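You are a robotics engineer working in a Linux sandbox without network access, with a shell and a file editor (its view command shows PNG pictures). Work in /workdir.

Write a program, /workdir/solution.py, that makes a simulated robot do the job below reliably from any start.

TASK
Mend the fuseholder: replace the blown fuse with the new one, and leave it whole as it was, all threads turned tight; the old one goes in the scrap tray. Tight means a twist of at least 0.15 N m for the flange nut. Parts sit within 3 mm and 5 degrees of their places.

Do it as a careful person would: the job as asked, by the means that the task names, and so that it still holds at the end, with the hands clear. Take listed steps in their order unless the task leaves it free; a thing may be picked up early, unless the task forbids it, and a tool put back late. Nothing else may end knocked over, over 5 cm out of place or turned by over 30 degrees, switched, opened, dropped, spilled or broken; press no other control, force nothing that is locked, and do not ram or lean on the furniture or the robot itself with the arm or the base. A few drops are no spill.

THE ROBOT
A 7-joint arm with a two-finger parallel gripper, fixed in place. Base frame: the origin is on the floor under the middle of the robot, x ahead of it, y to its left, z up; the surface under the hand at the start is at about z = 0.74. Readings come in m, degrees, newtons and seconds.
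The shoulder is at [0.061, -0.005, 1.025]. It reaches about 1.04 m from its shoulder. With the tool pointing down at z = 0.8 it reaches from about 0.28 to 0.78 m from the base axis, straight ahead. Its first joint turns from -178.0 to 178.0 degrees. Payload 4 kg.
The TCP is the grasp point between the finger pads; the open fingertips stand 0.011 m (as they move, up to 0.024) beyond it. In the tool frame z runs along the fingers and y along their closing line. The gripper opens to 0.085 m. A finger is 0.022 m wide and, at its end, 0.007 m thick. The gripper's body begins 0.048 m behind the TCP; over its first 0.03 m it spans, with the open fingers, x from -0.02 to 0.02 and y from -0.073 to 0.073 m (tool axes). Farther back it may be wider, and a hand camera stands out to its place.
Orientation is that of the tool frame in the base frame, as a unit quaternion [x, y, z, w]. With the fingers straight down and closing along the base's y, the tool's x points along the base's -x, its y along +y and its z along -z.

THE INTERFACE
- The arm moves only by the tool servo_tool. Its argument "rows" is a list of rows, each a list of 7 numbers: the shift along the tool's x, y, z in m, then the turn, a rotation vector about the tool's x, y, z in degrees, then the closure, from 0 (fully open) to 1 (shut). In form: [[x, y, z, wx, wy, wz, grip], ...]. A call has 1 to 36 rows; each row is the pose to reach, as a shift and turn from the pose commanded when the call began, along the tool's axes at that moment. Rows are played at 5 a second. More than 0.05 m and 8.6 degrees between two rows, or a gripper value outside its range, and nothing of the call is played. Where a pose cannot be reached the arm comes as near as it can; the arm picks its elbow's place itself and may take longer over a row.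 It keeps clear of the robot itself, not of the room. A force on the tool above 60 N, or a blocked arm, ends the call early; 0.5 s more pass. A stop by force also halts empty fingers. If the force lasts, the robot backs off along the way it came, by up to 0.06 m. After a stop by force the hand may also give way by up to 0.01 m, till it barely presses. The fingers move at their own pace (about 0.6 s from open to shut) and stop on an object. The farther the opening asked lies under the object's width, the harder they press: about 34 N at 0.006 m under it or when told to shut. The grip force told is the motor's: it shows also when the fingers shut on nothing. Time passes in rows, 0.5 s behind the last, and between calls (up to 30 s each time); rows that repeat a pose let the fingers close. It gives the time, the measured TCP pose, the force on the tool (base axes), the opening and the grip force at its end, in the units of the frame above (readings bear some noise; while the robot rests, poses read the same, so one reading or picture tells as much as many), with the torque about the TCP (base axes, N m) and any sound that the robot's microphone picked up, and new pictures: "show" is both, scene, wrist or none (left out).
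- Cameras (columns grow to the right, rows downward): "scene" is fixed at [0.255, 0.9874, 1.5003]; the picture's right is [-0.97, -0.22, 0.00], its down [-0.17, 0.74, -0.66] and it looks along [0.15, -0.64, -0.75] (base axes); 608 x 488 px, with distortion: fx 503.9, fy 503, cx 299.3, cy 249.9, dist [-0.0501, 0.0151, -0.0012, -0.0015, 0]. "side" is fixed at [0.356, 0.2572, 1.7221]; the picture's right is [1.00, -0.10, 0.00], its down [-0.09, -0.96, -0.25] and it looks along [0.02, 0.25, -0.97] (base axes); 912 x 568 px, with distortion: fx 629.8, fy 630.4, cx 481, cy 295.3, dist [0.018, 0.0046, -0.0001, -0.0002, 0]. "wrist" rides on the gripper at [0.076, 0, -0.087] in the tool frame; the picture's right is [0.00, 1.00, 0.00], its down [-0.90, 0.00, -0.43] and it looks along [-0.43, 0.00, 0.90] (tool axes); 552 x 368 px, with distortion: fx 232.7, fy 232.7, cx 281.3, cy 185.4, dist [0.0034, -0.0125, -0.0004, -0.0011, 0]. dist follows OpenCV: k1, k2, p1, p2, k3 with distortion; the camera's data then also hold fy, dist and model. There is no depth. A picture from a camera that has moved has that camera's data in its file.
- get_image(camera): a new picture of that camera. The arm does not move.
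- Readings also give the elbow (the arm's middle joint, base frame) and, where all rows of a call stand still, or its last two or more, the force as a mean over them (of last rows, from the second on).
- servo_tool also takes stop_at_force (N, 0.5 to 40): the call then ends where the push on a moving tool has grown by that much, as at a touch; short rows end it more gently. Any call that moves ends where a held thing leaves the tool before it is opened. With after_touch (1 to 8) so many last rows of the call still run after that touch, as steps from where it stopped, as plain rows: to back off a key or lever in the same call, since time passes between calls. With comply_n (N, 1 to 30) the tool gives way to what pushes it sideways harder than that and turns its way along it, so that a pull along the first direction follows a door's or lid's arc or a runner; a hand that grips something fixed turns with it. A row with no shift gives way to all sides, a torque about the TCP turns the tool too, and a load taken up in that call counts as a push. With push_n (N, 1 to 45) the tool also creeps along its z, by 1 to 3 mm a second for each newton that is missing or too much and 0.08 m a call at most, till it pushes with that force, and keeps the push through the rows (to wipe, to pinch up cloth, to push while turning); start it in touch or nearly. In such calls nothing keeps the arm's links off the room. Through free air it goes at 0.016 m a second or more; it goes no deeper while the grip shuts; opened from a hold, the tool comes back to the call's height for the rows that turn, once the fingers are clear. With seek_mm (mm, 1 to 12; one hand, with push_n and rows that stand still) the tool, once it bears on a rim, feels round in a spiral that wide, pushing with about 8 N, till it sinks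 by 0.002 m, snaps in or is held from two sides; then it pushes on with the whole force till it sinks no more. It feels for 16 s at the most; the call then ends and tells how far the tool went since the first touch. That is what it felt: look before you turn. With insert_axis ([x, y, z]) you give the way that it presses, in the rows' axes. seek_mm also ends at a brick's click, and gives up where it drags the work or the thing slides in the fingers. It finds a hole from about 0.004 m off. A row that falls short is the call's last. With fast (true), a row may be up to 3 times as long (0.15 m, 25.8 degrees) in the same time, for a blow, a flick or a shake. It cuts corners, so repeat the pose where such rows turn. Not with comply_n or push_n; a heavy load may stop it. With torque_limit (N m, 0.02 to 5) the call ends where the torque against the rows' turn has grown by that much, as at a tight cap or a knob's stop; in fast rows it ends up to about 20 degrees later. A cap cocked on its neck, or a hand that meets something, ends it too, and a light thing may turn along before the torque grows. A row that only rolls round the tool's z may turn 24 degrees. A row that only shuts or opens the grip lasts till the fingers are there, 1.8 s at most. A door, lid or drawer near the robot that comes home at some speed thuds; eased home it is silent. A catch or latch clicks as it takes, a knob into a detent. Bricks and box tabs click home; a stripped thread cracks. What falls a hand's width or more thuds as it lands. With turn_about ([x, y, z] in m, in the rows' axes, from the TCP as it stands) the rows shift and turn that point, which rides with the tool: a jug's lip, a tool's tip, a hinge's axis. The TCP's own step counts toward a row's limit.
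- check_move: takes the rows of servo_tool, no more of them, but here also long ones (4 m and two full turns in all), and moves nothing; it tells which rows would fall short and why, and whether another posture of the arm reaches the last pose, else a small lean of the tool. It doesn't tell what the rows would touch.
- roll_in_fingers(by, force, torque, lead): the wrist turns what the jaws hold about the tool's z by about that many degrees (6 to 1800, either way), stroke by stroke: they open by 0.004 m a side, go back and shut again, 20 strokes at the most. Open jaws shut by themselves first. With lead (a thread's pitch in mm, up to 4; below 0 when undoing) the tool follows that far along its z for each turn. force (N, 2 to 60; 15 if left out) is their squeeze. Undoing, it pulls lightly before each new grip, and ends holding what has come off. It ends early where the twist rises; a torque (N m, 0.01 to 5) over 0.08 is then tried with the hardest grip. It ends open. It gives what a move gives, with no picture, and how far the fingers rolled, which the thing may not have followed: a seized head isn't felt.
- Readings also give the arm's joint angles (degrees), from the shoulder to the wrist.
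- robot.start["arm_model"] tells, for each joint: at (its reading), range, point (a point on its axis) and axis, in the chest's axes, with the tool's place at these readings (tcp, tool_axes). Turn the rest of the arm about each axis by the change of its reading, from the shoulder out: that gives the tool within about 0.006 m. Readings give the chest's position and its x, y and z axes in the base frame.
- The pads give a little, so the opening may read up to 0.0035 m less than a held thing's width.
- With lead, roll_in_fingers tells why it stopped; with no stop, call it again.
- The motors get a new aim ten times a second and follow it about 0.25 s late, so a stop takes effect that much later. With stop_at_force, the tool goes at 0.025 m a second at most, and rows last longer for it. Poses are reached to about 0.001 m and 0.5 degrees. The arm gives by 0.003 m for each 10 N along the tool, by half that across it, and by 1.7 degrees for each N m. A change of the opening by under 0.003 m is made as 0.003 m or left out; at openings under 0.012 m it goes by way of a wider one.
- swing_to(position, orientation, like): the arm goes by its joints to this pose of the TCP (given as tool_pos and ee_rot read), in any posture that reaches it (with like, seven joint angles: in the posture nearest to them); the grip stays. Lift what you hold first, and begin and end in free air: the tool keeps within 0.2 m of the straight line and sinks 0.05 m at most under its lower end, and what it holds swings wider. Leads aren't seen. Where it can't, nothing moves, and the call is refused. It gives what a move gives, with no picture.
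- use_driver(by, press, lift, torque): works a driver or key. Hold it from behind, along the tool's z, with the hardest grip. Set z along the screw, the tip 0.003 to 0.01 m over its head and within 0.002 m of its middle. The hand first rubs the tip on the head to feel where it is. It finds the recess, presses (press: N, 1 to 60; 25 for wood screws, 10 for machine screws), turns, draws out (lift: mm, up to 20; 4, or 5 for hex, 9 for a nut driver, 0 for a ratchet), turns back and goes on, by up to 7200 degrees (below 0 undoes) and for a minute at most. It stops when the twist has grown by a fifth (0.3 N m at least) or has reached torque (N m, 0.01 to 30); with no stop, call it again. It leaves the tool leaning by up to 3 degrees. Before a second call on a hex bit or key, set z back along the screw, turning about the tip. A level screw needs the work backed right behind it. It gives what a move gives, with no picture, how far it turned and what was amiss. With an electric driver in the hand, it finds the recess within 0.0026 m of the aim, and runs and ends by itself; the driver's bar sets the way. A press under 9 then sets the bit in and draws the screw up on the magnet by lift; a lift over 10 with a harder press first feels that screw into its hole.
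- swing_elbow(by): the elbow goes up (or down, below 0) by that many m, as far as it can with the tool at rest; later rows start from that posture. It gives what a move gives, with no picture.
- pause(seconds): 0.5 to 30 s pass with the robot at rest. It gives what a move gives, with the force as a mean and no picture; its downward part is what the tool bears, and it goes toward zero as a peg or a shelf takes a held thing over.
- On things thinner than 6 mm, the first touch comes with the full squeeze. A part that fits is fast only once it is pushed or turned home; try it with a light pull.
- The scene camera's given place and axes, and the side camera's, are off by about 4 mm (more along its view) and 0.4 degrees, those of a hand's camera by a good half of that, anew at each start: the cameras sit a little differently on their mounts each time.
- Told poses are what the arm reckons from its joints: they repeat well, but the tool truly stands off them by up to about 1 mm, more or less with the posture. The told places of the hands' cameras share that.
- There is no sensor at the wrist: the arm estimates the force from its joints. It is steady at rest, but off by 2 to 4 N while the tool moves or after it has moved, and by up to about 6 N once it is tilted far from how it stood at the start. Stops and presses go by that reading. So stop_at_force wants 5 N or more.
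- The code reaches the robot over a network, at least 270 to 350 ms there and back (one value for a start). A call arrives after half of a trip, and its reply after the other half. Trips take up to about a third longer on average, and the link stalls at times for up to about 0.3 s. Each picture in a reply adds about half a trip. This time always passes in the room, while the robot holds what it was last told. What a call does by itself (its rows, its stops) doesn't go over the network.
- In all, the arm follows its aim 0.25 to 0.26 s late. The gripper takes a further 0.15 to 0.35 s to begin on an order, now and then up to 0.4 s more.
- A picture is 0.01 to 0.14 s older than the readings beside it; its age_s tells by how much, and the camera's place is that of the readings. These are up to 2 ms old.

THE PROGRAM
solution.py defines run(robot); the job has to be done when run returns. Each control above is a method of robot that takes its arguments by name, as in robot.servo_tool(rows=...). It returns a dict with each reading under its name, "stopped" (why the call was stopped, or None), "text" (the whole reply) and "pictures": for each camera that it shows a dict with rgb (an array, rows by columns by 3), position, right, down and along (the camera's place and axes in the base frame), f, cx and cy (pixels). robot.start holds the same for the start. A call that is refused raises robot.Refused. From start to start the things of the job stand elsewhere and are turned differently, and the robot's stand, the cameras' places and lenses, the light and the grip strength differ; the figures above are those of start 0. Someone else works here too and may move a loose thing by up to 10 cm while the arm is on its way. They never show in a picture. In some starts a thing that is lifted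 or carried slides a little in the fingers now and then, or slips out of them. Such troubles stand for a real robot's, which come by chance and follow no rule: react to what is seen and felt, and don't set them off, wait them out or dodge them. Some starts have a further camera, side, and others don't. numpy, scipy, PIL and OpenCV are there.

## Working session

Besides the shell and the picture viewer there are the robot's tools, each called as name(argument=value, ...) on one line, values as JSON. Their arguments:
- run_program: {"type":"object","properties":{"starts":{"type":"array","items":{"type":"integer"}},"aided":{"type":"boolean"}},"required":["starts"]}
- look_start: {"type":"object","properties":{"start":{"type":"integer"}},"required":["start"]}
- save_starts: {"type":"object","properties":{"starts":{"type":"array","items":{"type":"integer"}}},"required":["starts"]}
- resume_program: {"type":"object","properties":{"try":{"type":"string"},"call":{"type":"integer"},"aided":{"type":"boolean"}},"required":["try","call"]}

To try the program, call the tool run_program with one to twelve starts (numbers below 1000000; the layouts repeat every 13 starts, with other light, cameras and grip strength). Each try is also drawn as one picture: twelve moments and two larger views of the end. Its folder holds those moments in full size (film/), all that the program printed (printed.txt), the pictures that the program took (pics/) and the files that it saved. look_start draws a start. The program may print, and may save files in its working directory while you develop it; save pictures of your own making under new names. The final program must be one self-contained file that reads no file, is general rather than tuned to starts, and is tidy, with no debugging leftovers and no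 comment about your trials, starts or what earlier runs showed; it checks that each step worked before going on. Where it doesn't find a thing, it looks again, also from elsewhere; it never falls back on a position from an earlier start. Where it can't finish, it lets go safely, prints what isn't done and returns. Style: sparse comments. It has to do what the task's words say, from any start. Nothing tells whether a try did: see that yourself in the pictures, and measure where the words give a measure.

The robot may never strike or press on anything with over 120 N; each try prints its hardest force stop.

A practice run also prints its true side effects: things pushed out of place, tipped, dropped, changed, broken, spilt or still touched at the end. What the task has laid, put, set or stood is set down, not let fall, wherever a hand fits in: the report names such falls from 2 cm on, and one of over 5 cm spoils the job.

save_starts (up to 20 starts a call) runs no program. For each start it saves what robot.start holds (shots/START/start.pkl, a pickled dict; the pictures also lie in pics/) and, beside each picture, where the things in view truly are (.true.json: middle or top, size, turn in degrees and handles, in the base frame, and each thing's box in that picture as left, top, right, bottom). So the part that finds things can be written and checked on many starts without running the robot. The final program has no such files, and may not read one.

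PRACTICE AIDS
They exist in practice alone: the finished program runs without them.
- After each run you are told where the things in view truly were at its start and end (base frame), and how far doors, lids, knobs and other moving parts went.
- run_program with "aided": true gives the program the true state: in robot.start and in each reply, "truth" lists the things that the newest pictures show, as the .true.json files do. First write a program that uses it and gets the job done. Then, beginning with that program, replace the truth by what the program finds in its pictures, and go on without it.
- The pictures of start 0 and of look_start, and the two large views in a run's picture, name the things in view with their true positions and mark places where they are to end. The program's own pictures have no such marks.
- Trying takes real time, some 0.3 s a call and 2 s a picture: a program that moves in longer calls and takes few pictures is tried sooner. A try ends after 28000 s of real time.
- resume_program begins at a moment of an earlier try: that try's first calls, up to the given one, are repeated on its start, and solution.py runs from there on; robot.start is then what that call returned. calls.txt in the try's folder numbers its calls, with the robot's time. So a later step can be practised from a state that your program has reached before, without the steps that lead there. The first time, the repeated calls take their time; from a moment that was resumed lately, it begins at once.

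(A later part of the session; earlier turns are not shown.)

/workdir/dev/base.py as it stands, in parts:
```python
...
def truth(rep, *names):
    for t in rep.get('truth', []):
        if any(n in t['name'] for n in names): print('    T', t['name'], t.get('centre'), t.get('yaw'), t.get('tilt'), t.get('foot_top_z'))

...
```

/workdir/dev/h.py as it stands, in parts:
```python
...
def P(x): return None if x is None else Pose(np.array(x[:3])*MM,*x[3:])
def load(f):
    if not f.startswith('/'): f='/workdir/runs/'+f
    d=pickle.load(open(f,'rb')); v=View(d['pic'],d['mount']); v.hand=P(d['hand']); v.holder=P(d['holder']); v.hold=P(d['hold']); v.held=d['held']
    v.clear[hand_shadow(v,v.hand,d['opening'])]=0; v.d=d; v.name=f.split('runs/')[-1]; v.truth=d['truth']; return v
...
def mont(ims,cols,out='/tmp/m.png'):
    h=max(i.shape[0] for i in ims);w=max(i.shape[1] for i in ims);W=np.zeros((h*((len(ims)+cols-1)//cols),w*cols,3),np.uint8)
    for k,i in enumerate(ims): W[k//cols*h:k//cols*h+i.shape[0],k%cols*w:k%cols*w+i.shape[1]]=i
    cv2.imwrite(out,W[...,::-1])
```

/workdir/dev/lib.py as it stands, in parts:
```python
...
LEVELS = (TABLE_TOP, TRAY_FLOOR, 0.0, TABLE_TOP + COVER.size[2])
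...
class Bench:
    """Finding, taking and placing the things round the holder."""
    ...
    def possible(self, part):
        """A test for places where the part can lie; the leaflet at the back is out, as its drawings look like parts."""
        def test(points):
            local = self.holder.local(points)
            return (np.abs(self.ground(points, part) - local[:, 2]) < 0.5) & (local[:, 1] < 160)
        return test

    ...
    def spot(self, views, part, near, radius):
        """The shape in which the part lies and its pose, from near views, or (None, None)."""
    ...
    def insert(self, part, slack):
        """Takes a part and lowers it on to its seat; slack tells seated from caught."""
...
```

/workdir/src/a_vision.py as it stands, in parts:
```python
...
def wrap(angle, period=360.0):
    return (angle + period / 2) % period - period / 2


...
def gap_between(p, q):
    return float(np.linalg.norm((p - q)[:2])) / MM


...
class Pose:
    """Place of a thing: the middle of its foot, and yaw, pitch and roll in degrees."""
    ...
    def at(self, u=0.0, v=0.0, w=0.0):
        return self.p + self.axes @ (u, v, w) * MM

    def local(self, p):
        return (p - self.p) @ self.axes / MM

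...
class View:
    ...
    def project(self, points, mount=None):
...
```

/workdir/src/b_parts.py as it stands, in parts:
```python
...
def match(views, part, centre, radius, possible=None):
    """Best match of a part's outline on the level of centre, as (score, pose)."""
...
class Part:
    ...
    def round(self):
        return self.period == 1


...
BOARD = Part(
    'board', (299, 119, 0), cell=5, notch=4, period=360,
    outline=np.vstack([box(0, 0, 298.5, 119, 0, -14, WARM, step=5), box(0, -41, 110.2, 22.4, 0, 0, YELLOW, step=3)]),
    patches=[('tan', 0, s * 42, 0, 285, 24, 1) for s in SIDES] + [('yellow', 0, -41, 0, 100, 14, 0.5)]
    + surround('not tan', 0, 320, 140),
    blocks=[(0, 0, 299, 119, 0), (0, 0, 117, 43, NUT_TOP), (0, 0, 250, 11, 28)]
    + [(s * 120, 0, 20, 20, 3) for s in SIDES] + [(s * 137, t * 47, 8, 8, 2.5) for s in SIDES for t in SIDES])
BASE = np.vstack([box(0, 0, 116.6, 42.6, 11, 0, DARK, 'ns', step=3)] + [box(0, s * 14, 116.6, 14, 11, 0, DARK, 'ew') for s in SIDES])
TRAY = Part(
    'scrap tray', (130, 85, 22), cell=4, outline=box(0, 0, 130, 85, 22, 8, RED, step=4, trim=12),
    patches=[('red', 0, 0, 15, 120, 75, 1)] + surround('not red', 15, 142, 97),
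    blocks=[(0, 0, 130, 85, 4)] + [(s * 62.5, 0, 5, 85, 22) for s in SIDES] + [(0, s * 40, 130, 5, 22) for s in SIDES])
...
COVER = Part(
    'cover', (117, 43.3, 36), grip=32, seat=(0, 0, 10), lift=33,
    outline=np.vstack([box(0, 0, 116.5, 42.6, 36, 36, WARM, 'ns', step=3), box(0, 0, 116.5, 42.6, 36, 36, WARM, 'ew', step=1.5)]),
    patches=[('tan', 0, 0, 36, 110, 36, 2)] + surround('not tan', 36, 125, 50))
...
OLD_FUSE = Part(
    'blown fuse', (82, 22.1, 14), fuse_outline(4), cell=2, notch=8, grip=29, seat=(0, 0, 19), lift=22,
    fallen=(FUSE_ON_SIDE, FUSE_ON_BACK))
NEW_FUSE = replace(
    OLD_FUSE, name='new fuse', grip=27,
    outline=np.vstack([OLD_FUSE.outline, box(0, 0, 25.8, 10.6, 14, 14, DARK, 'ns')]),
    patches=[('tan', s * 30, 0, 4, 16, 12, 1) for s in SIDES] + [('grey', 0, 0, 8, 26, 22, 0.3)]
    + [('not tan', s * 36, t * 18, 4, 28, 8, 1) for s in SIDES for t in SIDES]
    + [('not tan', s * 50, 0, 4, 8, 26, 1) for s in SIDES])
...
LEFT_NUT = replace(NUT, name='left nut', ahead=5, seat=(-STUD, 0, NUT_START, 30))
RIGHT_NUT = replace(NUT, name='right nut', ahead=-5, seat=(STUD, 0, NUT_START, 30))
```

```bash
cd /workdir && cat src/e_job.py; cat dev/tail.py; cat dev/build.py; cat dev/h.py
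```

```text
LOW_GRIP = 53.8
THREAD = 36


class Job(Bench):
    def __init__(self, robot):
        super().__init__(robot)
        self.board = self.cover_top = None
        self.sights = []
        self.flats = {LEFT_NUT: 0, RIGHT_NUT: 0}    # how far each nut on its thread is from tight, in sixths of a turn

    def find_board(self, fixed):
        hand, centre = self.hand, np.array([0.4, 0.0, TABLE - TABLE_TOP * MM])
        score, board = max((search(view, BOARD, centre, 0.75) for view in fixed), key=lambda hit: hit[0])
        for bearing in (0, 45, 90, -45, -90):
            if score < FOUND:
                hand.move(Pose(0.42 * heading(bearing) + 1.08 * Z, bearing - 30))
                score, board = search(hand.look(), BOARD, centre, 0.75)
        if score < FOUND:
            raise Trouble('the board is not in sight')
        return board

    def adopt(self, board):
        self.board = board
        self.holder = self.places[BOARD] = Pose(board.p, nearest(board.yaw, azimuth(board.p) - 90, 180))

    def refit(self, board):
        fitted, _ = fit(self.sights, board, (3, 3, 0.05, 1, 0.05, 0.05), (3, 2), self.hand.mount)
        self.adopt(Pose([*fitted.p[:2], board.p[2]], fitted.yaw))

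    def probe(self, u, height):
        """Height of the holder's top at u, by touch."""
        self.touch(self.holder.shifted(u, 0, height))
        top = self.hand.pose.p[2] - TIP * MM
        self.hand.rise(12)
        return top

    def survey(self):
        """Finds the board, and the wrist camera's true seat from several views of it."""
        hand, fixed, self.sights = self.hand, self.fixed_views(), []
        self.adopt(self.find_board(fixed))
        self.places[DRIVER] = self.sight(DRIVER, fixed)
        hand.jaws(SPAN)
        for v, w, turn in ((-150, 225, 0), (-50, 145, -90), (-40, 135, -180), (-20, 135, 0)):
            hand.move(self.holder.shifted(0, v, w, turn))
            view = hand.look()
            if not self.sights:
                self.adopt(search(view, BOARD, self.board.p, 0.06)[1] or self.board)
            self.sights.append((view, BOARD.outline))
            board, share = fit(self.sights, self.board, (10, 10, 2, 4, 0.05, 0.05), mount=hand.mount)
            self.adopt(board)
        if share < 0.55:
            raise Trouble('the board does not match its pictures')
        self.cover_top = self.probe(0, COVER_TOP)
        if abs(self.cover_top - self.holder.at(w=COVER_TOP)[2]) > 5 * MM:
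            raise Trouble('the cover is not at the height that the pictures gave')
        self.refit(Pose([*board.p[:2], self.cover_top - COVER_TOP * MM], board.yaw))
        for part in (TRAY, NEW_FUSE):
            self.places[part] = self.sight(part, [view for view, _ in self.sights[:3]]) or self.sight(part, fixed)

    def take_cover_off(self):
        self.fetch(COVER)
        self.set_down(self.parking(COVER))
        self.hand.jaws(SPAN)
        for v, turn in ((-30, -90), (0, 0)):
            self.travel(self.holder.shifted(0, v, 85, turn))
            self.sights.append((self.hand.look(), np.vstack([BOARD.outline, BASE])))
        self.refit(self.board)

    def grip_height(self, flats):
        return np.interp(flats, (2, THREAD - 1), (LOW_GRIP, NUT_START + NUT.grip))

    def nut_grip(self, nut, turn):
        return self.holder.shifted(nut.seat[0], 0, self.grip_height(self.flats[nut]), turn).shifted(-nut.ahead)

    def reach_nut(self, nut, turn):
        grip = self.nut_grip(nut, turn)
        self.hand.jaws(NUT_GAP)
        self.travel(grip.raised(18))
        if self.lower(grip, pace=4) and self.hand.pose.p[2] - grip.p[2] > 1.5 * MM:
            raise Trouble(f'the fingers did not get down beside the {nut.name}')

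    def strokes(self, nut, way):
        """Turns the nut by three flats, one at a time; the fingers have no room for more beside the fuse."""
        heights = self.grip_height(self.flats[nut] + way * np.arange(4))
        steps, rises = [], heights - heights[0]
        for start, end in zip(rises, rises[1:]):
            steps += [(0, start, 0)] + [(way * turn, end, 0) for turn in (20, 40, 60, 60)]
            steps += [(way * turn, end, NUT_GAP) for turn in (60, 40, 20, 0, 0)]
        self.hand.twist(nut.ahead, steps)
        self.flats[nut] += 3 * way

    def comes_up(self):
        """Pulls lightly on the gripped nut and tells whether it follows."""
        hand = self.hand
        before = hand.pose.p[2]
        hand.rise(5)
        if hand.pose.p[2] - before > 3 * MM:
            return True
        hand.rise(-5)
        return False

    def unscrew(self, nut):
        hand = self.hand
        self.reach_nut(nut, -30)
        while self.flats[nut] < THREAD - 6:
            self.strokes(nut, 1)
        for _ in range(20):
            hand.twist(nut.ahead, [(turn, 0, 0) for turn in (0, 20, 40, 60)])
            if abs(hand.opening - nut.width) > 2:
                raise Trouble(f'the {nut.name} is not between the fingers')
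            if self.comes_up():
                del self.flats[nut]
                self.carried, hand.held, hand.hold = nut, nut, Pose(np.array([nut.ahead, 0, -nut.grip]) * MM)
                return hand.rise(8, pace=4)
            hand.twist(nut.ahead, [(turn, 0, NUT_GAP) for turn in (0, -20, -40, -60)])
        raise Trouble(f'the {nut.name} does not come off')

    def take_nut_off(self, nut):
        if nut in self.flats:
            self.unscrew(nut)
        else:
            self.fetch(nut)
        self.set_down(self.parking(nut))

    def scrap_old_fuse(self):
        self.locate(TRAY, 130)
        self.fetch(OLD_FUSE)
        tray = self.facing(self.locate(TRAY, 90)[1])
        spots = [tray.shifted(0, v, TRAY_FLOOR - TABLE_TOP, turn) for v in (0, -8, 8) for turn in (0, -15, 15)]
        self.set_down(max(spots, key=self.room))
        _, tray = self.locate(TRAY, 90)
        if np.any(np.abs(tray.local(self.places[OLD_FUSE].p)[:2]) > 18):
            raise Trouble('the blown fuse is not in the tray')

    def fit_new_fuse(self):
        self.insert(NEW_FUSE, 6)
        self.leave(NEW_FUSE, NEW_FUSE.width + 13)
        self.hand.rise(HOVER)

    def start_nut(self, nut):
        hand = self.hand
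        self.insert(nut, 2.5)
        hand.twist(nut.ahead, [(turn, -2.5, 0) for turn in (0, -20, -40, -60, -60)] + [(-60, 0, 0)])
        if self.comes_up():
            raise Trouble(f'the thread of the {nut.name} did not take')
        self.leave(nut, NUT_GAP)
        self.flats[nut] = THREAD - 1

    def wedges(self, nut):
        """Turns the nut by a flat and tells whether it wedged the squeezing fingers apart, their greatest twist."""
        hand, turned = self.hand, 0
        hand.jaws(0)
        square = min(hand.opening, nut.width + 0.2)
        while True:
            square = min(square, hand.opening)
            spread = hand.opening - square
            if abs(square - nut.width) > 2:
                raise Trouble(f'the {nut.name} is not between the fingers')
            if spread > 0.75 and turned:
                return True
            if turned >= (75 if spread > 0.3 else 60):
                break
            step = 5 if spread > 0.3 else min(15, 60 - turned)
            hand.twist(nut.ahead, [(-step, 0, 0)])
            turned += step
        hand.twist(nut.ahead, [(turn, 0, NUT_GAP) for turn in (0, 20, 40, 60)])
        return False

    def tighten(self, nut):
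        hand = self.hand
        self.reach_nut(nut, 30)
        while self.flats[nut] > 6:
            self.strokes(nut, -1)
        self.flats[nut] = 0
        if not any(self.wedges(nut) for _ in range(15)):
            raise Trouble(f'the {nut.name} does not come tight')
        hand.jaws(NUT_GAP)
        hand.rise(25)
        if self.probe(nut.seat[0], NUT_TOP) > self.holder.at(w=NUT_TOP + 1.5)[2]:
            raise Trouble(f'the {nut.name} is stiff but not down')

    def put_cover_on(self):
        hand, above = self.hand, self.holder.shifted(w=COVER_TOP + TIP + 6)
        self.insert(COVER, 5.5)
        hand.snapped = False
        self.leave(COVER, COVER.width + 17)
        hand.rise(HOVER)
        hand.jaws(0)
        self.travel(above)
        for force in (28, 38):
            if not hand.snapped:
                hand.feel(above.raised(-30), force=force, pace=2)
                hand.move(above)
        if self.probe(0, COVER_TOP) > self.cover_top + (1.5 if hand.snapped else 0.4) * MM:
            raise Trouble('the cover did not snap home')

    def attempt(self, step, *args):
        """Tries a step again and again, and tells whether it worked; the last round only clears up."""
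        trouble = None
        for left in range(6, -1, -1):
            try:
                if trouble:
                    self.recover(trouble)
                if left:
                    step(*args)
                    return True
            except Trouble as new:
                trouble = new
                print('Trouble:', trouble)
        return False


def run(robot):
    job = Job(robot)
    steps = [('find the fuseholder', job.survey),
             ('take the cover off', job.take_cover_off),
             ('take the left nut off', job.take_nut_off, LEFT_NUT),
             ('take the right nut off', job.take_nut_off, RIGHT_NUT),
             ('put the blown fuse in the scrap tray', job.scrap_old_fuse),
             ('fit the new fuse', job.fit_new_fuse),
             ('start the left nut', job.start_nut, LEFT_NUT),
             ('tighten the left nut', job.tighten, LEFT_NUT),
             ('start the right nut', job.start_nut, RIGHT_NUT),
             ('tighten the right nut', job.tighten, RIGHT_NUT),
             ('put the cover on', job.put_cover_on),
             ('lift the hand clear', job.hand.rise, 60)]
    while steps and job.attempt(*steps[0][1:]):
        steps.pop(0)
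    print('Not done: ' + '; '.join(name for name, *_ in steps) if steps else 'The fuseholder is mended.')
# ---- development logging ----
RESUME = None
import pickle as _pk, traceback as _tb, time as _tm
np.set_printoptions(precision=1, suppress=True, linewidth=200)
_LOG = open('log.txt', 'w')
_S = dict(n=0, job=None, truth=None)
def _log(*a, loud=False):
    j = _S['job']
    line = '%6.1f ' % (j.hand.reply['clock'] if j else 0) + ' '.join(str(x) for x in a)
    _LOG.write(line + '\n'); _LOG.flush()
    if loud: print(line)
def _rel(p):
    j = _S['job']
    if p is None: return None
    return (j.holder.inverse() @ p).vector() if j and j.holder else p.vector()
def _truth(reply):
    out = []
    for t in reply.get('truth') or []:
        if 'centre' in t and 'leaf' not in t['name'] and 'driver' not in t['name']:
            v = _rel(Pose([*t['centre'][:2], t['foot_top_z'][0]], t['yaw']))
            out.append('%s %s y%.0f t%s' % (t['name'][:7], v[:3], wrap(v[3], 180), t.get('tilt')))
    return ' | '.join(out)
_play = Hand.play
def _lplay(self, steps, pivot=None, **kw):
    try:
        return _play(self, steps, pivot, **kw)
    finally:
        r = self.reply
        skip = ('clock','tool_pos','ee_rot','contact_force','moment','opening','grip_force','joint angles','elbow','chest','joints allow','mean force', 'stopped in row')
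        extra = ' | '.join(l for l in r['text'].split('\n') if not l.startswith(skip) and 'pic' not in l)[:200]
        _log('   #%d' % _S['calls'], len(steps), list(kw), 'at', _rel(self.pose), 'err', (self.pose.p - steps[-1][0].p) / MM, 'F', np.array(r['contact_force']), 'Mz', r['moment'][2], 'op %.1f' % self.opening, 'gf', r['grip_force'], 'el %.2f' % r['elbow'][2], (r['stopped'] or '').replace('the force on the tool changed by as much as was asked', 'F').replace('; the commanded pose is now the measured one', '')[:90], extra)
Hand.play = _lplay
_look = Hand.look
def _llook(self):
    v = _look(self); _S['n'] += 1
    _pk.dump(dict(pic=v.picture, mount=self.mount.copy(), hand=self.pose.vector(), opening=self.opening, held=self.held and self.held.name, hold=self.hold and self.hold.vector(),
                  holder=_S['job'].holder and _S['job'].holder.vector(), truth=self.reply.get('truth')), open('v%03d.pkl' % _S['n'], 'wb'))
    _log('  LOOK', _S['n'], _truth(self.reply))
    if self.held and self.reply.get('truth'):
        b = self.thing()
        t = min((t for t in self.reply['truth'] if 'centre' in t), key=lambda t: np.linalg.norm(np.array(t['centre']) - b.at(w=self.held.size[2] / 2)))
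        d = b.local(np.array(t['centre'])) - (0, 0, self.held.size[2] / 2)
        _log('  HOLD', self.held.name, 'true-believed', d, 'tilt', t.get('tilt'), loud=np.abs(d).max() > 2.2 or t.get('tilt', 0) > 2)
    return v
Hand.look = _llook
_let = Hand.let_go
def _llet(self, gap):
    _log('  LETGO', self.held.name, _rel(self.thing()))
    _let(self, gap)
Hand.let_go = _llet
_fit = fit
def fit(sights, start, *a, **kw):
    pose, share = _fit(sights, start, *a, **kw)
    _log('  fit', len(sights), 'from', _rel(start), 'to', _rel(pose), 'share %.2f' % share)
    return pose, share
def _wrap(name, loud=False):
    f = getattr(Job, name)
    def g(self, *a, **kw):
        _S['job'] = self
        _log('>', name, *[getattr(x, 'name', x) for x in a if not isinstance(x, (Pose, list, View))])
        try:
            r = f(self, *a, **kw)
        except Trouble as e:
            if not getattr(e, 'told', 0): _log('! ', name, type(e).__name__, e, loud=True)
            e.told = 1
            raise
        _log('<', name, _rel(r) if isinstance(r, Pose) else r, loud=loud)
        return r
    setattr(Job, name, g)
for _n in 'survey take_cover_off take_nut_off scrap_old_fuse fit_new_fuse put_nut_on tighten put_cover_on sight probe locate seek grasp set_down insert comes_up check_hold recover'.split():
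    if hasattr(Job, _n): _wrap(_n)
_PARTS = {p.name: p for p in [*NUTS.values(), TRAY, COVER, NEW_FUSE, OLD_FUSE]}
class _P(_pk.Pickler):
    def persistent_id(self, o):
        if isinstance(o, Part): return o.name
        if o is _S['robot']: return 'robot'
        if isinstance(o, type) and o.__name__ in ('Pose', 'View', 'Hand'): return 'class ' + o.__name__
class _U(_pk.Unpickler):
    def persistent_load(self, k):
        return _S['robot'] if k == 'robot' else globals()[k[6:]] if k.startswith('class ') else _PARTS[k]
class _Count:
    def __init__(self, r): self.r, self.start, self.Refused = r, r.start, r.Refused
    def __getattr__(self, k):
        f = getattr(self.r, k)
        def g(**kw):
            out = f(**kw); _S['calls'] += 1; return out
        return g
_S.update(calls=0, done=[], depth=0)
def _step(name):
    f = getattr(Job, name)
    def g(self, *a):
        if (name, a) in _S['done'] and _S.get('skip'): return
        _S['skip'] = False
        sights = [(v.picture, v.clear > .5, m) for v, m in self.sights] if name == 'take_cover_off' else []
        _P(open('state_%03d_%s.pkl' % (_S['calls'], name), 'wb')).dump((dict(self.__dict__, sights=sights), _S['done'], _S['calls'], _S['n'], list(self.robot.start['pictures'])))
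        f(self, *a); _S['done'].append((name, a))
    g.__name__ = name
    setattr(Job, name, g)
for _n in 'survey take_cover_off take_nut_off scrap_old_fuse fit_new_fuse put_nut_on tighten put_cover_on'.split(): _step(_n)
_init = Job.__init__
def _rinit(self, robot):
    _S['job'] = None
    if not RESUME: return _init(self, robot)
    d, _S['done'], _S['calls'], _S['n'], cams = _U(open(RESUME, 'rb')).load()
    self.__dict__.update(d); _S['skip'] = True; _S['job'] = self
    robot.start = dict(robot.start, pictures={c: None for c in cams})
    sights, self.sights = self.sights, []
    for pic, clear, m in sights:
        v = View(pic, self.hand.mount); v.clear = np.float32(clear); self.sights.append((v, m))
Job.__init__ = _rinit
_run = run
def run(robot):
    t0 = _tm.process_time()
    try:
        _S['robot'] = _Count(robot)
        _run(_S['robot'])
    except Exception:
        print(_tb.format_exc()); _LOG.write(_tb.format_exc())
    j = _S['job']
    _log('END holder', j.holder.vector(), 'mount', j.hand.mount, 'cpu %.0f' % (_tm.process_time() - t0), loud=True)
import glob,sys,os
s='\n\n'.join(open(f).read() for f in sorted(glob.glob('/workdir/src/[a-z]_*.py')))
open('/workdir/dev/lib.py','w').write(s)
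if len(sys.argv)>1:
    open('/workdir/solution.py','w').write(s+''.join('\n\n'+open(f).read() for f in sys.argv[1:] if f!='final'))
    if os.environ.get('RESUME'):
        t=open('/workdir/solution.py').read().replace('RESUME = None','RESUME = %r'%os.path.abspath(os.environ['RESUME'])); open('/workdir/solution.py','w').write(t)
import sys,pickle,glob,json,os
sys.path.insert(0,'/workdir/dev')
from lib import *
np.set_printoptions(precision=2,suppress=True,linewidth=200)
def P(x): return None if x is None else Pose(np.array(x[:3])*MM,*x[3:])
def load(f):
    if not f.startswith('/'): f='/workdir/runs/'+f
    d=pickle.load(open(f,'rb')); v=View(d['pic'],d['mount']); v.hand=P(d['hand']); v.holder=P(d['holder']); v.hold=P(d['hold']); v.held=d['held']
    v.clear[hand_shadow(v,v.hand,d['opening'])]=0; v.d=d; v.name=f.split('runs/')[-1]; v.truth=d['truth']; return v
def draw(v,model=None,pose=None,sc=2,reach=2,mask=True):
    im=v.rgb.copy()
    if mask: im[v.clear<.5]=im[v.clear<.5]*.7+(0,50,0)
    im=cv2.resize(np.uint8(im),None,fx=sc,fy=sc,interpolation=cv2.INTER_CUBIC)
    if model is not None:
        l,s,a,n=v.edges(model,pose,reach); q=v.project(pose.p+l@pose.axes.T*MM)
        for p0,p1,aa in zip(q,s,a):
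            e=abs((p0-p1)@aa); cv2.circle(im,tuple(np.int32((p0+.5)*sc*16-8)),12,(0,255,0) if e<.5 else (0,200,255) if e<1 else (255,0,255),-1,cv2.LINE_AA,4)
    return im
def ortho(v,w,u0=-170,u1=170,v0=-80,v1=80,sc=4,grid=20):
    us=np.arange(u0,u1,1/sc); vs=np.arange(v1,v0,-1/sc); U,V=np.meshgrid(us,vs)
    g=v.holder.p+np.dstack([U,V,np.full_like(U,w)])@v.holder.axes.T*MM
    im=np.uint8(v.sample(v.rgb,v.project(g)))
    if grid:
        for u in range(-400,400,grid):
            for t in range(-400,400,grid):
                if u0<u<u1 and v0<t<v1: cv2.circle(im,(int((u-u0)*sc),int((v1-t)*sc)),2 if u%100==0 and t%100==0 else 1,(255,0,255),-1)
    return im
def mont(ims,cols,out='/tmp/m.png'):
    h=max(i.shape[0] for i in ims);w=max(i.shape[1] for i in ims);W=np.zeros((h*((len(ims)+cols-1)//cols),w*cols,3),np.uint8)
    for k,i in enumerate(ims): W[k//cols*h:k//cols*h+i.shape[0],k%cols*w:k%cols*w+i.shape[1]]=i
    cv2.imwrite(out,W[...,::-1])
```

```bash
cd /workdir && sed -i 's/\[(s \* 120, 0, 20, 20, 3) for s in SIDES\] + \[(s \* 137, t \* 47, 8, 8, 2.5)/[(s * 120, 0, 22, 22, 3) for s in SIDES] + [(s * 135, t * 46, 9, 9, 2.5)/' src/b_parts.py && grep -n "135" src/b_parts.py && python dev/build.py && cat dev/nut1.py | head -70; ls runs | tr '\n' ' '; cat dev/lg.sh; cat dev/exp2.py
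```

```text
115:    + [(s * 120, 0, 22, 22, 3) for s in SIDES] + [(s * 135, t * 46, 9, 9, 2.5) for s in SIDES for t in SIDES])
from h import *
from multiprocessing import Pool
def cases():
    out=[]
    for f in sorted(glob.glob('/workdir/runs/02[1-3]_*/v*.pkl')):
        d=pickle.load(open(f,'rb'))
        if d['held'] or d['holder'] is None or int(f[-7:-4])<9: continue
        H=P(d['holder']); hand=P(d['hand'])
        for t in d['truth'] or []:
            if t['name']=='flange nut' and t['foot_top_z'][0]<.76 and gap_between(np.array(t['centre']),hand.p)<45 and hand.p[2]<.87: out.append((f,t))
    return out
def hexa(r,top,bottom,tone):
    return np.array([(*(r*heading(a)+t*heading(a+90))[:2],*heading(a)[:2],top,bottom,*tone) for a in range(30,390,60) for t in (-1.6,0,1.6)])
V={'old':NUT,
 'hole':replace(NUT,outline=ring(0,0,3,10.5,10.5,DARK,24)),
 'any':replace(NUT,outline=np.vstack([ring(0,0,3,10.5,10.5,DARK,24),ring(0,0,5.3,10.5,10.5,ANY,18),ring(0,0,7,1.5,0,ANY,18)])),
 'any2':replace(NUT,outline=np.vstack([ring(0,0,2.8,10.5,10.5,DARK,30),ring(0,0,5.3,10.5,10.5,ANY,12),ring(0,0,7,1.5,0,ANY,12)])),
 'hex':replace(NUT,outline=np.vstack([ring(0,0,2.9,10.5,10.5,DARK,24),hexa(5,10.5,10.5,ANY),ring(0,0,7,1.5,0,ANY,12)]),period=60,notch=20),
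}
def one(c):
    f,t=c; v=load(f); z=v.holder.p[2]+(0 if t['foot_top_z'][0]>.75 else -.015); tp=np.array([*t['centre'][:2],z]); r={}
    for k,part in V.items():
        sc,rough=match(v,part,tp+(.01,.005,0),.03)
        pose,share=fit([(v,part.outline)],rough,(5,5,.2,.01 if part.round else 10,.05,.05),(3,2,2))
        sc2,_=match(v,part,tp,.12,[(Pose(tp),24,24)])
        r[k]=(sc,share,gap_between(pose.p,tp),sc2,wrap(pose.yaw-t['yaw'],60))
    return f[-25:],t['tilt'],t['foot_top_z'][0]>.75,r
if __name__=='__main__':
    R=Pool(8).map(one,cases()); pickle.dump(R,open('/tmp/nut1.pkl','wb'))
    for name,sel in (('table',lambda x:x[1]<10 and not x[2]),('board',lambda x:x[1]<10 and x[2]),('side',lambda x:x[1]>10)):
        for k in V:
            a=np.array([x[3][k] for x in R if sel(x)]); 
            print(name,len(a),k,'score',np.percentile(a[:,0],[0,10,50,100]),'share',np.percentile(a[:,1],[0,10,50,100]),'err',np.percentile(a[:,2],[50,90,100]),'false',np.percentile(a[:,3],[50,90,100]),'yaw',np.percentile(abs(a[:,4]),[50,90]) if k=='hex' else '')
002_start0 003_start0 004_start0 005_start0 006_start0 007_start0 008_start0 009_start0 010_start0 011_start0 012_start0 013_start0 014_start0 015_start0 016_start0 016_start12 016_start5 017_start5 018_start5 019_start0 019_start5 020_start1 020_start3 020_start4 020_start6 021_start10 021_start11 021_start12 021_start2 021_start5 021_start7 021_start8 021_start9 022_start101 022_start102 022_start103 022_start104 022_start105 022_start106 022_start107 022_start108 022_start109 022_start110 022_start111 022_start112 023_start101 023_start102 023_start103 023_start105 023_start108 023_start110 023_start111 023_start112 024_start103 024_start104 024_start106 024_start107 024_start108 024_start109 024_start110 024_start111 025_start103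 025_start104 025_start106 025_start112 #!/bin/bash
# lg.sh run from-pattern lines [nth]
awk -v p="$2" -v n="${4:-1}" '$0~p{c++} c>=n' /workdir/runs/$1/log.txt | head -${3:-40} | sed -e 's/the force on the tool changed.*/F/; s/stop_at_force/f/; s/| scrap t[^|]*//; s/  */ /g; s/\[ /[/g' | cut -c1-${W:-190}
def _run(robot):
    job = Job(robot); hand = job.hand; rng = np.random.default_rng(int(robot.start['pictures']['wrist']['rgb'].sum()))
    job.survey(); job.take_cover_off()
    def true(name):
        job.travel(job.holder.shifted(0, -60, 170)); hand.play([(hand.aim, hand.gap)], show='both')
        t = [t for t in hand.reply['truth'] if t['name'] == name][0]
        print(name, job.holder.local(np.array(t['centre'])).round(), 'yaw %.0f' % wrap(t['yaw'] - job.holder.yaw, 180), 'tilt', t['tilt'])
        return t
    def pictures(t):
        at = job.facing(Pose([*t['centre'][:2], job.holder.p[2]], t['yaw']))
        for du, dv, w, turn in ((0, 0, 150, 0), (0, 0, 95, 0), (0, 0, 95, -90 if at.yaw - azimuth(at.p) > -180 else 90)):
            job.travel(at.shifted(du, dv, w, turn)); hand.look()
    def drop(goal, at):
        a = hand.aim.raised(max(job.floor(hand.aim.p) - hand.aim.p[2], 0) / MM)
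        way = [p.raised(max(job.floor(p.p) - p.p[2], 0) / MM) for p in a.way_to(goal, 25, 7)]
        j = min(range(len(way)), key=lambda i: abs(gap_between(way[i].p, goal.p) - at - 45))
        hand.move(a); w = hand.held.width; hand.held = None
        hand.play([(p, 0 if i < j else w + 14) for i, p in enumerate(way)] + [(way[-1], w + 14)] * 2)
    job.fetch(NEW_FUSE); drop(hand.placing(job.holder.shifted(w=FUSE_SEAT)).raised(25), rng.uniform(20, 120)); pictures(true('new fuse'))
    job.fetch(COVER); drop(hand.placing(job.holder.shifted(w=COVER_SEAT)).raised(32), rng.uniform(10, 80)); pictures(true('amber cover'))
```

```bash
cd /workdir && python - <<'E'
import sys; sys.path.insert(0,'dev')
from h import *
v=load('024_start103/v015.pkl')
for t in v.truth: print(t)
E
cat > dev/spot1.py <<'E'
from h import *
from multiprocessing import Pool
import time
NAMES={'flange nut':LEFT_NUT,'new fuse':NEW_FUSE,'amber cover':COVER,'scrap tray':TRAY,'blown fuse':OLD_FUSE}
def bench(v,skip):
    b=Bench.__new__(Bench); b.holder=v.holder; b.places={BOARD:v.holder}
    for t in v.truth:
        if t is skip or 'centre' not in t: continue
        p=Pose([*t['centre'][:2],t['foot_top_z'][0]],t['yaw'])
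        if t['name'] in NAMES and t['tilt']<10 and t['foot_top_z'][0]<.76:
            part=NAMES[t['name']]; b.places[RIGHT_NUT if part is LEFT_NUT else part]=p
    return b
def cases(pat):
    out=[]
    for f in sorted(glob.glob('/workdir/runs/%s/v*.pkl'%pat)):
        d=pickle.load(open(f,'rb'))
        if d['holder'] is None or int(f[-7:-4])<7: continue
        hand=P(d['hand'])
        for i,t in enumerate(d['truth'] or []):
            if t['name'] in NAMES and 'centre' in t and t['foot_top_z'][0]<.78 and gap_between(np.array(t['centre']),hand.p)<15 and hand.p[2]<.88 and (not d['held'] or t['name']=='scrap tray'):
                if abs(P(d['holder']).local(np.array(t['centre']))[1])<15 and abs(P(d['holder']).local(np.array(t['centre']))[0])<50: continue
                out.append((f,i))
    return out
def one(c):
    f,i=c; v=load(f); t=v.truth[i]; b=bench(v,t); part=NAMES[t['name']]; tp=np.array(t['centre'])
    near=v.holder.local(tp)[:2]+(8,-5); t0=time.process_time()
    hits=sorted([(match([v], shape, b.holder.at(near[0], near[1], level), .03, b.possible(part))[0],k,level) for k,shape in enumerate((part,*part.fallen)) for level in LEVELS],reverse=True)
    t0=time.process_time()
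    shape,pose=b.spot([v],part,near,.03)
    return dict(f=f[14:],name=t['name'],tilt=t['tilt'],foot=t['foot_top_z'][0],shape=None if shape is None else (part,*part.fallen).index(shape),err=None if shape is None else gap_between(pose.p,tp),dyaw=None if shape is None else wrap(pose.yaw-t['yaw'],180),hits=[(round(s,2),k,l) for s,k,l in hits[:3]],cpu=time.process_time()-t0)
if __name__=='__main__':
    R=Pool(2).map(one,cases(sys.argv[1])); pickle.dump(R,open('/tmp/spot1.pkl','wb'))
    for n in NAMES:
        up=[r for r in R if r['name']==n and r['tilt']<10]; ok=[r for r in up if r['shape']==0 and r['err']<3]
        if up: print(n,len(up),'ok',len(ok),'err',np.percentile([r['err'] for r in ok],[50,90,100]),'yaw',np.percentile([abs(r['dyaw']) for r in ok],[50,90,100]),'score',np.percentile([r['hits'][0][0] for r in ok],[0,10,50]),'margin',np.percentile([r['hits'][0][0]-r['hits'][1][0] for r in ok],[0,10,50]),'cpu %.2f'%np.mean([r['cpu'] for r in up]))
        for r in R:
            if r['name']==n and r not in ok: print('   ',r['f'],'tilt',r['tilt'],'foot',r['foot'],'shape',r['shape'],'err',r['err'] and round(r['err'],1),r['dyaw'] and round(r['dyaw']),r['hits'])
E
cd dev && time OMP_NUM_THREADS=1 python spot1.py '02[1-4]_*'
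```

```text
{'name': 'new fuse', 'centre': [0.544, 0.382, 0.751], 'size': [0.082, 0.022, 0.014], 'yaw': -58.0, 'tilt': 90, 'foot_top_z': [0.74, 0.762]}
{'name': 'flange nut', 'centre': [0.59, 0.449, 0.784], 'size': [0.014, 0.014, 0.01], 'yaw': -45.0, 'tilt': 0, 'foot_top_z': [0.778, 0.789]}
{'name': 'flange nut', 'centre': [0.633, 0.406, 0.784], 'size': [0.014, 0.014, 0.01], 'yaw': -45.0, 'tilt': 0, 'foot_top_z': [0.778, 0.789]}
{'name': 'amber cover', 'centre': [0.47, 0.404, 0.762], 'size': [0.117, 0.043, 0.036], 'yaw': -54.0, 'tilt': 90, 'foot_top_z': [0.74, 0.783]}
{'name': 'blown fuse', 'centre': [0.612, 0.428, 0.781], 'size': [0.082, 0.022, 0.014], 'yaw': -45.0, 'tilt': 0, 'foot_top_z': [0.774, 0.788]}
{'name': 'scrap tray', 'top': [0.688, 0.163, 0.744], 'size': [0.12, 0.076], 'yaw': -37.0}
{'name': 'scrap tray', 'centre': [0.688, 0.163, 0.751], 'size': [0.13, 0.085, 0.022], 'yaw': -37.0, 'tilt': 0, 'foot_top_z': [0.74, 0.762]}
{'name': 'leaflet', 'centre': [0.739, 0.674, 0.873], 'size': [0.42, 0.193, 0.265], 'yaw': -49.0, 'tilt': 0, 'foot_top_z': [0.74, 1.005]}
{'name': 'nut driver', 'centre': [0.838, 0.336, 0.807], 'size': [0.029, 0.034, 0.118], 'yaw': -45.0, 'tilt': 0, 'foot_top_z': [0.748, 0.866]}
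flange nut 78 ok 76 err [0.77 1.42 2.02] yaw [15. 60. 62.] score [0.55 0.66 0.73] margin [0.03 0.08 0.13] cpu 0.59
    023_start102/v022.pkl tilt 0 foot 0.74 shape None err None None [(0.55, 1, -15.0), (0.55, 0, -15.0), (0.54, 2, -15.0)]
    023_start102/v023.pkl tilt 0 foot 0.74 shape 1 err 9.9 61 [(0.63, 1, -15.0), (0.56, 0, -15.0), (0.51, 2, -15.0)]
    023_start108/v021.pkl tilt 103 foot 0.738 shape 1 err 8.5 0 [(0.55, 1, -15.0), (0.51, 2, -15.0), (0.45, 0, -15.0)]
    023_start108/v022.pkl tilt 103 foot 0.738 shape None err None None [(0.56, 1, -15.0), (0.38, 0, -15.0), (0.38, 2, -15.0)]
    023_start108/v023.pkl tilt 103 foot 0.738 shape 1 err 0.1 -86 [(0.64, 1, -15.0), (0.45, 0, -15.0), (0.45, 2, -15.0)]
    023_start111/v027.pkl tilt 95 foot 0.737 shape 2 err 5.4 -1 [(0.55, 2, -15.0), (0.52, 0, -15.0), (0.47, 1, -15.0)]
    023_start111/v028.pkl tilt 95 foot 0.737 shape None err None None [(0.65, 1, -15.0), (0.51, 2, -15.0), (0.5, 0, -15.0)]
new fuse 41 ok 41 err [0.86 1.78 2.22] yaw [0.31 0.53 0.69] score [0.7  0.76 0.79] margin [0.05 0.09 0.14] cpu 1.78
    024_start103/v011.pkl tilt 90 foot 0.74 shape 1 err 0.5 0 [(0.71, 1, -15.0), (0.42, 1, 0.0), (0.28, 2, -15.0)]
    024_start103/v012.pkl tilt 90 foot 0.74 shape 1 err 0.1 0 [(0.85, 1, -15.0), (0.61, 1, 0.0), (0.36, 2, -15.0)]
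    024_start104/v011.pkl tilt 90 foot 0.74 shape 1 err 1.0 0 [(0.73, 1, -15.0), (0.49, 1, 0.0), (0.31, 2, -15.0)]
    024_start104/v012.pkl tilt 90 foot 0.74 shape 1 err 0.7 0 [(0.8, 1, -15.0), (0.4, 2, -15.0), (0.3, 0, -15.0)]
    024_start107/v012.pkl tilt 34 foot 0.737 shape None err None None [(0.64, 1, -15.0), (0.44, 0, -15.0), (0.4, 1, 21.0)]
    024_start107/v013.pkl tilt 34 foot 0.737 shape 1 err 4.7 -14 [(0.5, 1, -15.0), (0.44, 2, -15.0), (0.41, 0, -15.0)]
    024_start109/v011.pkl tilt 90 foot 0.755 shape None err None None [(0.63, 1, -15.0), (0.61, 1, 0.0), (0.27, 2, 0.0)]
    024_start109/v012.pkl tilt 90 foot 0.755 shape 1 err 1.4 0 [(0.74, 1, 0.0), (0.39, 1, -15.0), (0.32, 2, 0.0)]
amber cover 40 ok 40 err [0.86 1.27 1.49] yaw [0.16 0.41 0.82] score [0.63 0.72 0.84] margin [0.63 0.72 0.84] cpu 0.23
    024_start103/v016.pkl tilt 90 foot 0.74 shape None err None None [(0.56, 0, -15.0), (0.0, 0, 21.0), (0.0, 0, 0.0)]
    024_start103/v017.pkl tilt 90 foot 0.74 shape None err None None [(0.59, 0, -15.0), (0.0, 0, 21.0), (0.0, 0, 0.0)]
    024_start108/v016.pkl tilt 180 foot 0.74 shape 0 err 1.0 0 [(0.69, 0, -15.0), (0.0, 0, 21.0), (0.0, 0, 0.0)]
    024_start108/v017.pkl tilt 180 foot 0.74 shape 0 err 0.8 0 [(0.6, 0, -15.0), (0.0, 0, 21.0), (0.0, 0, 0.0)]
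scrap tray 63 ok 63 err [0.84 1.51 2.93] yaw [0.33 0.59 0.91] score [0.56 0.58 0.61] margin [0.56 0.58 0.61] cpu 0.20
real	3m0.696s
user	5m31.846s
sys	0m1.256s
```

```bash
cd /workdir/dev && cat > show1.py <<'E'
from spot1 import *
ims=[]
for f in sys.argv[2:]:
    v=load(f); t=min((t for t in v.truth if t['name'].startswith(sys.argv[1]) and 'centre' in t),key=lambda t:gap_between(np.array(t['centre']),v.hand.p))
    c=v.project(np.array(t['centre'])); r=30 if 'fl' in sys.argv[1] else 75
    im=cv2.resize(np.uint8(cv2.getRectSubPix(v.rgb,(2*r,2*r),tuple(map(float,c)))),(360,360),interpolation=cv2.INTER_CUBIC)
    cv2.putText(im,f[-17:],(5,15),0,.5,(255,0,255),1); ims.append(im); print(f,v.holder.local(np.array(t['centre'])),t['tilt'],v.hand.p[2])
mont(ims,4)
E
python show1.py fl 023_start102/v02{1,2,3}.pkl 023_start108/v02{1,2,3}.pkl 023_start111/v02{6,7,8}.pkl 023_start103/v022.pkl 023_start105/v022.pkl 023_start110/v022.pkl
```

```text
023_start102/v021.pkl [-88.47 -77.89 -10.  ] 0 0.8146
023_start102/v022.pkl [-88.47 -77.89 -10.  ] 0 0.8138
023_start102/v023.pkl [-88.47 -77.89 -10.  ] 0 0.8142
023_start108/v021.pkl [-61.38 -84.19  -8.5 ] 103 0.8127
023_start108/v022.pkl [-61.38 -84.19  -8.5 ] 103 0.8113
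023_start108/v023.pkl [-61.38 -84.19  -8.5 ] 103 0.8122
023_start111/v026.pkl [-108.96 -103.49    6.  ] 0 0.7839
023_start111/v027.pkl [ -50.78 -157.01   -9.  ] 95 0.811
023_start111/v028.pkl [ -50.78 -157.01   -9.  ] 95 0.8109
023_start103/v022.pkl [-88.84 -77.17  -9.8 ] 0 0.8137
023_start105/v022.pkl [-52.25 -34.3    4.4 ] 0 0.8291Traceback (most recent call last):
  File "/workdir/dev/show1.py", line 4, in <module>
    v=load(f); t=min((t for t in v.truth if t['name'].startswith(sys.argv[1]) and 'centre' in t),key=lambda t:gap_between(np.array(t['centre']),v.hand.p))
  File "/workdir/dev/h.py", line 8, in load
    d=pickle.load(open(f,'rb')); v=View(d['pic'],d['mount']); v.hand=P(d['hand']); v.holder=P(d['holder']); v.hold=P(d['hold']); v.held=d['held']
                  ~~~~^^^^^^^^
FileNotFoundError: [Errno 2] No such file or directory: '/workdir/runs/023_start110/v022.pkl'
```

View /tmp/m.png

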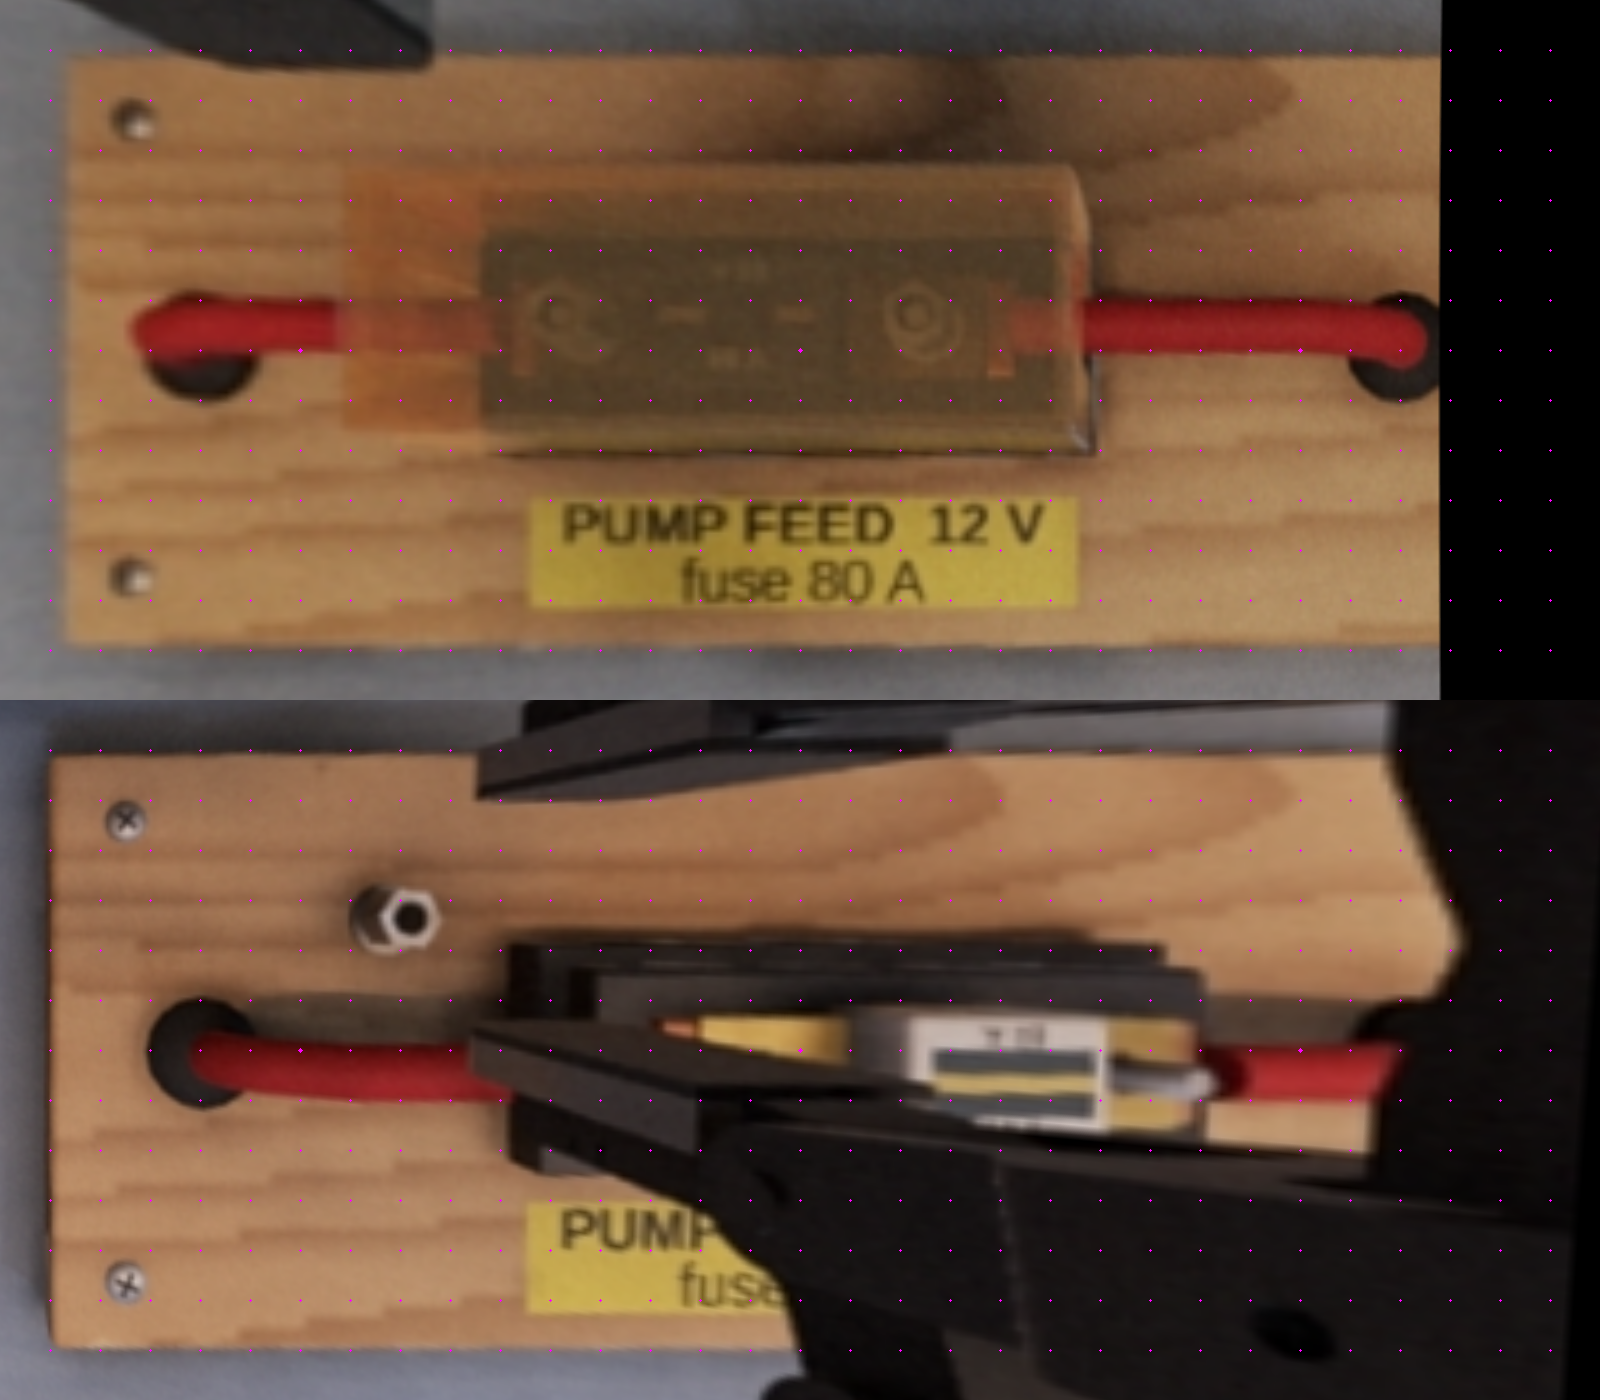

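```bash
cd /workdir/dev && python show1.py fl 023_start102/v02{1,2,3}.pkl 023_start108/v02{1,2,3}.pkl 023_start111/v02{7,8}.pkl 023_start103/v02{1,2,3}.pkl 023_start105/v022.pkl
```

```text
023_start102/v021.pkl [-88.47 -77.89 -10.  ] 0 0.8146
023_start102/v022.pkl [-88.47 -77.89 -10.  ] 0 0.8138
023_start102/v023.pkl [-88.47 -77.89 -10.  ] 0 0.8142
023_start108/v021.pkl [-61.38 -84.19  -8.5 ] 103 0.8127
023_start108/v022.pkl [-61.38 -84.19  -8.5 ] 103 0.8113
023_start108/v023.pkl [-61.38 -84.19  -8.5 ] 103 0.8122
023_start111/v027.pkl [ -50.78 -157.01   -9.  ] 95 0.811
023_start111/v028.pkl [ -50.78 -157.01   -9.  ] 95 0.8109
023_start103/v021.pkl [-88.84 -77.17  -9.8 ] 0 0.8144
023_start103/v022.pkl [-88.84 -77.17  -9.8 ] 0 0.8137
023_start103/v023.pkl [-88.84 -77.17  -9.8 ] 0 0.8142
023_start105/v022.pkl [-52.25 -34.3    4.4 ] 0 0.8291
```

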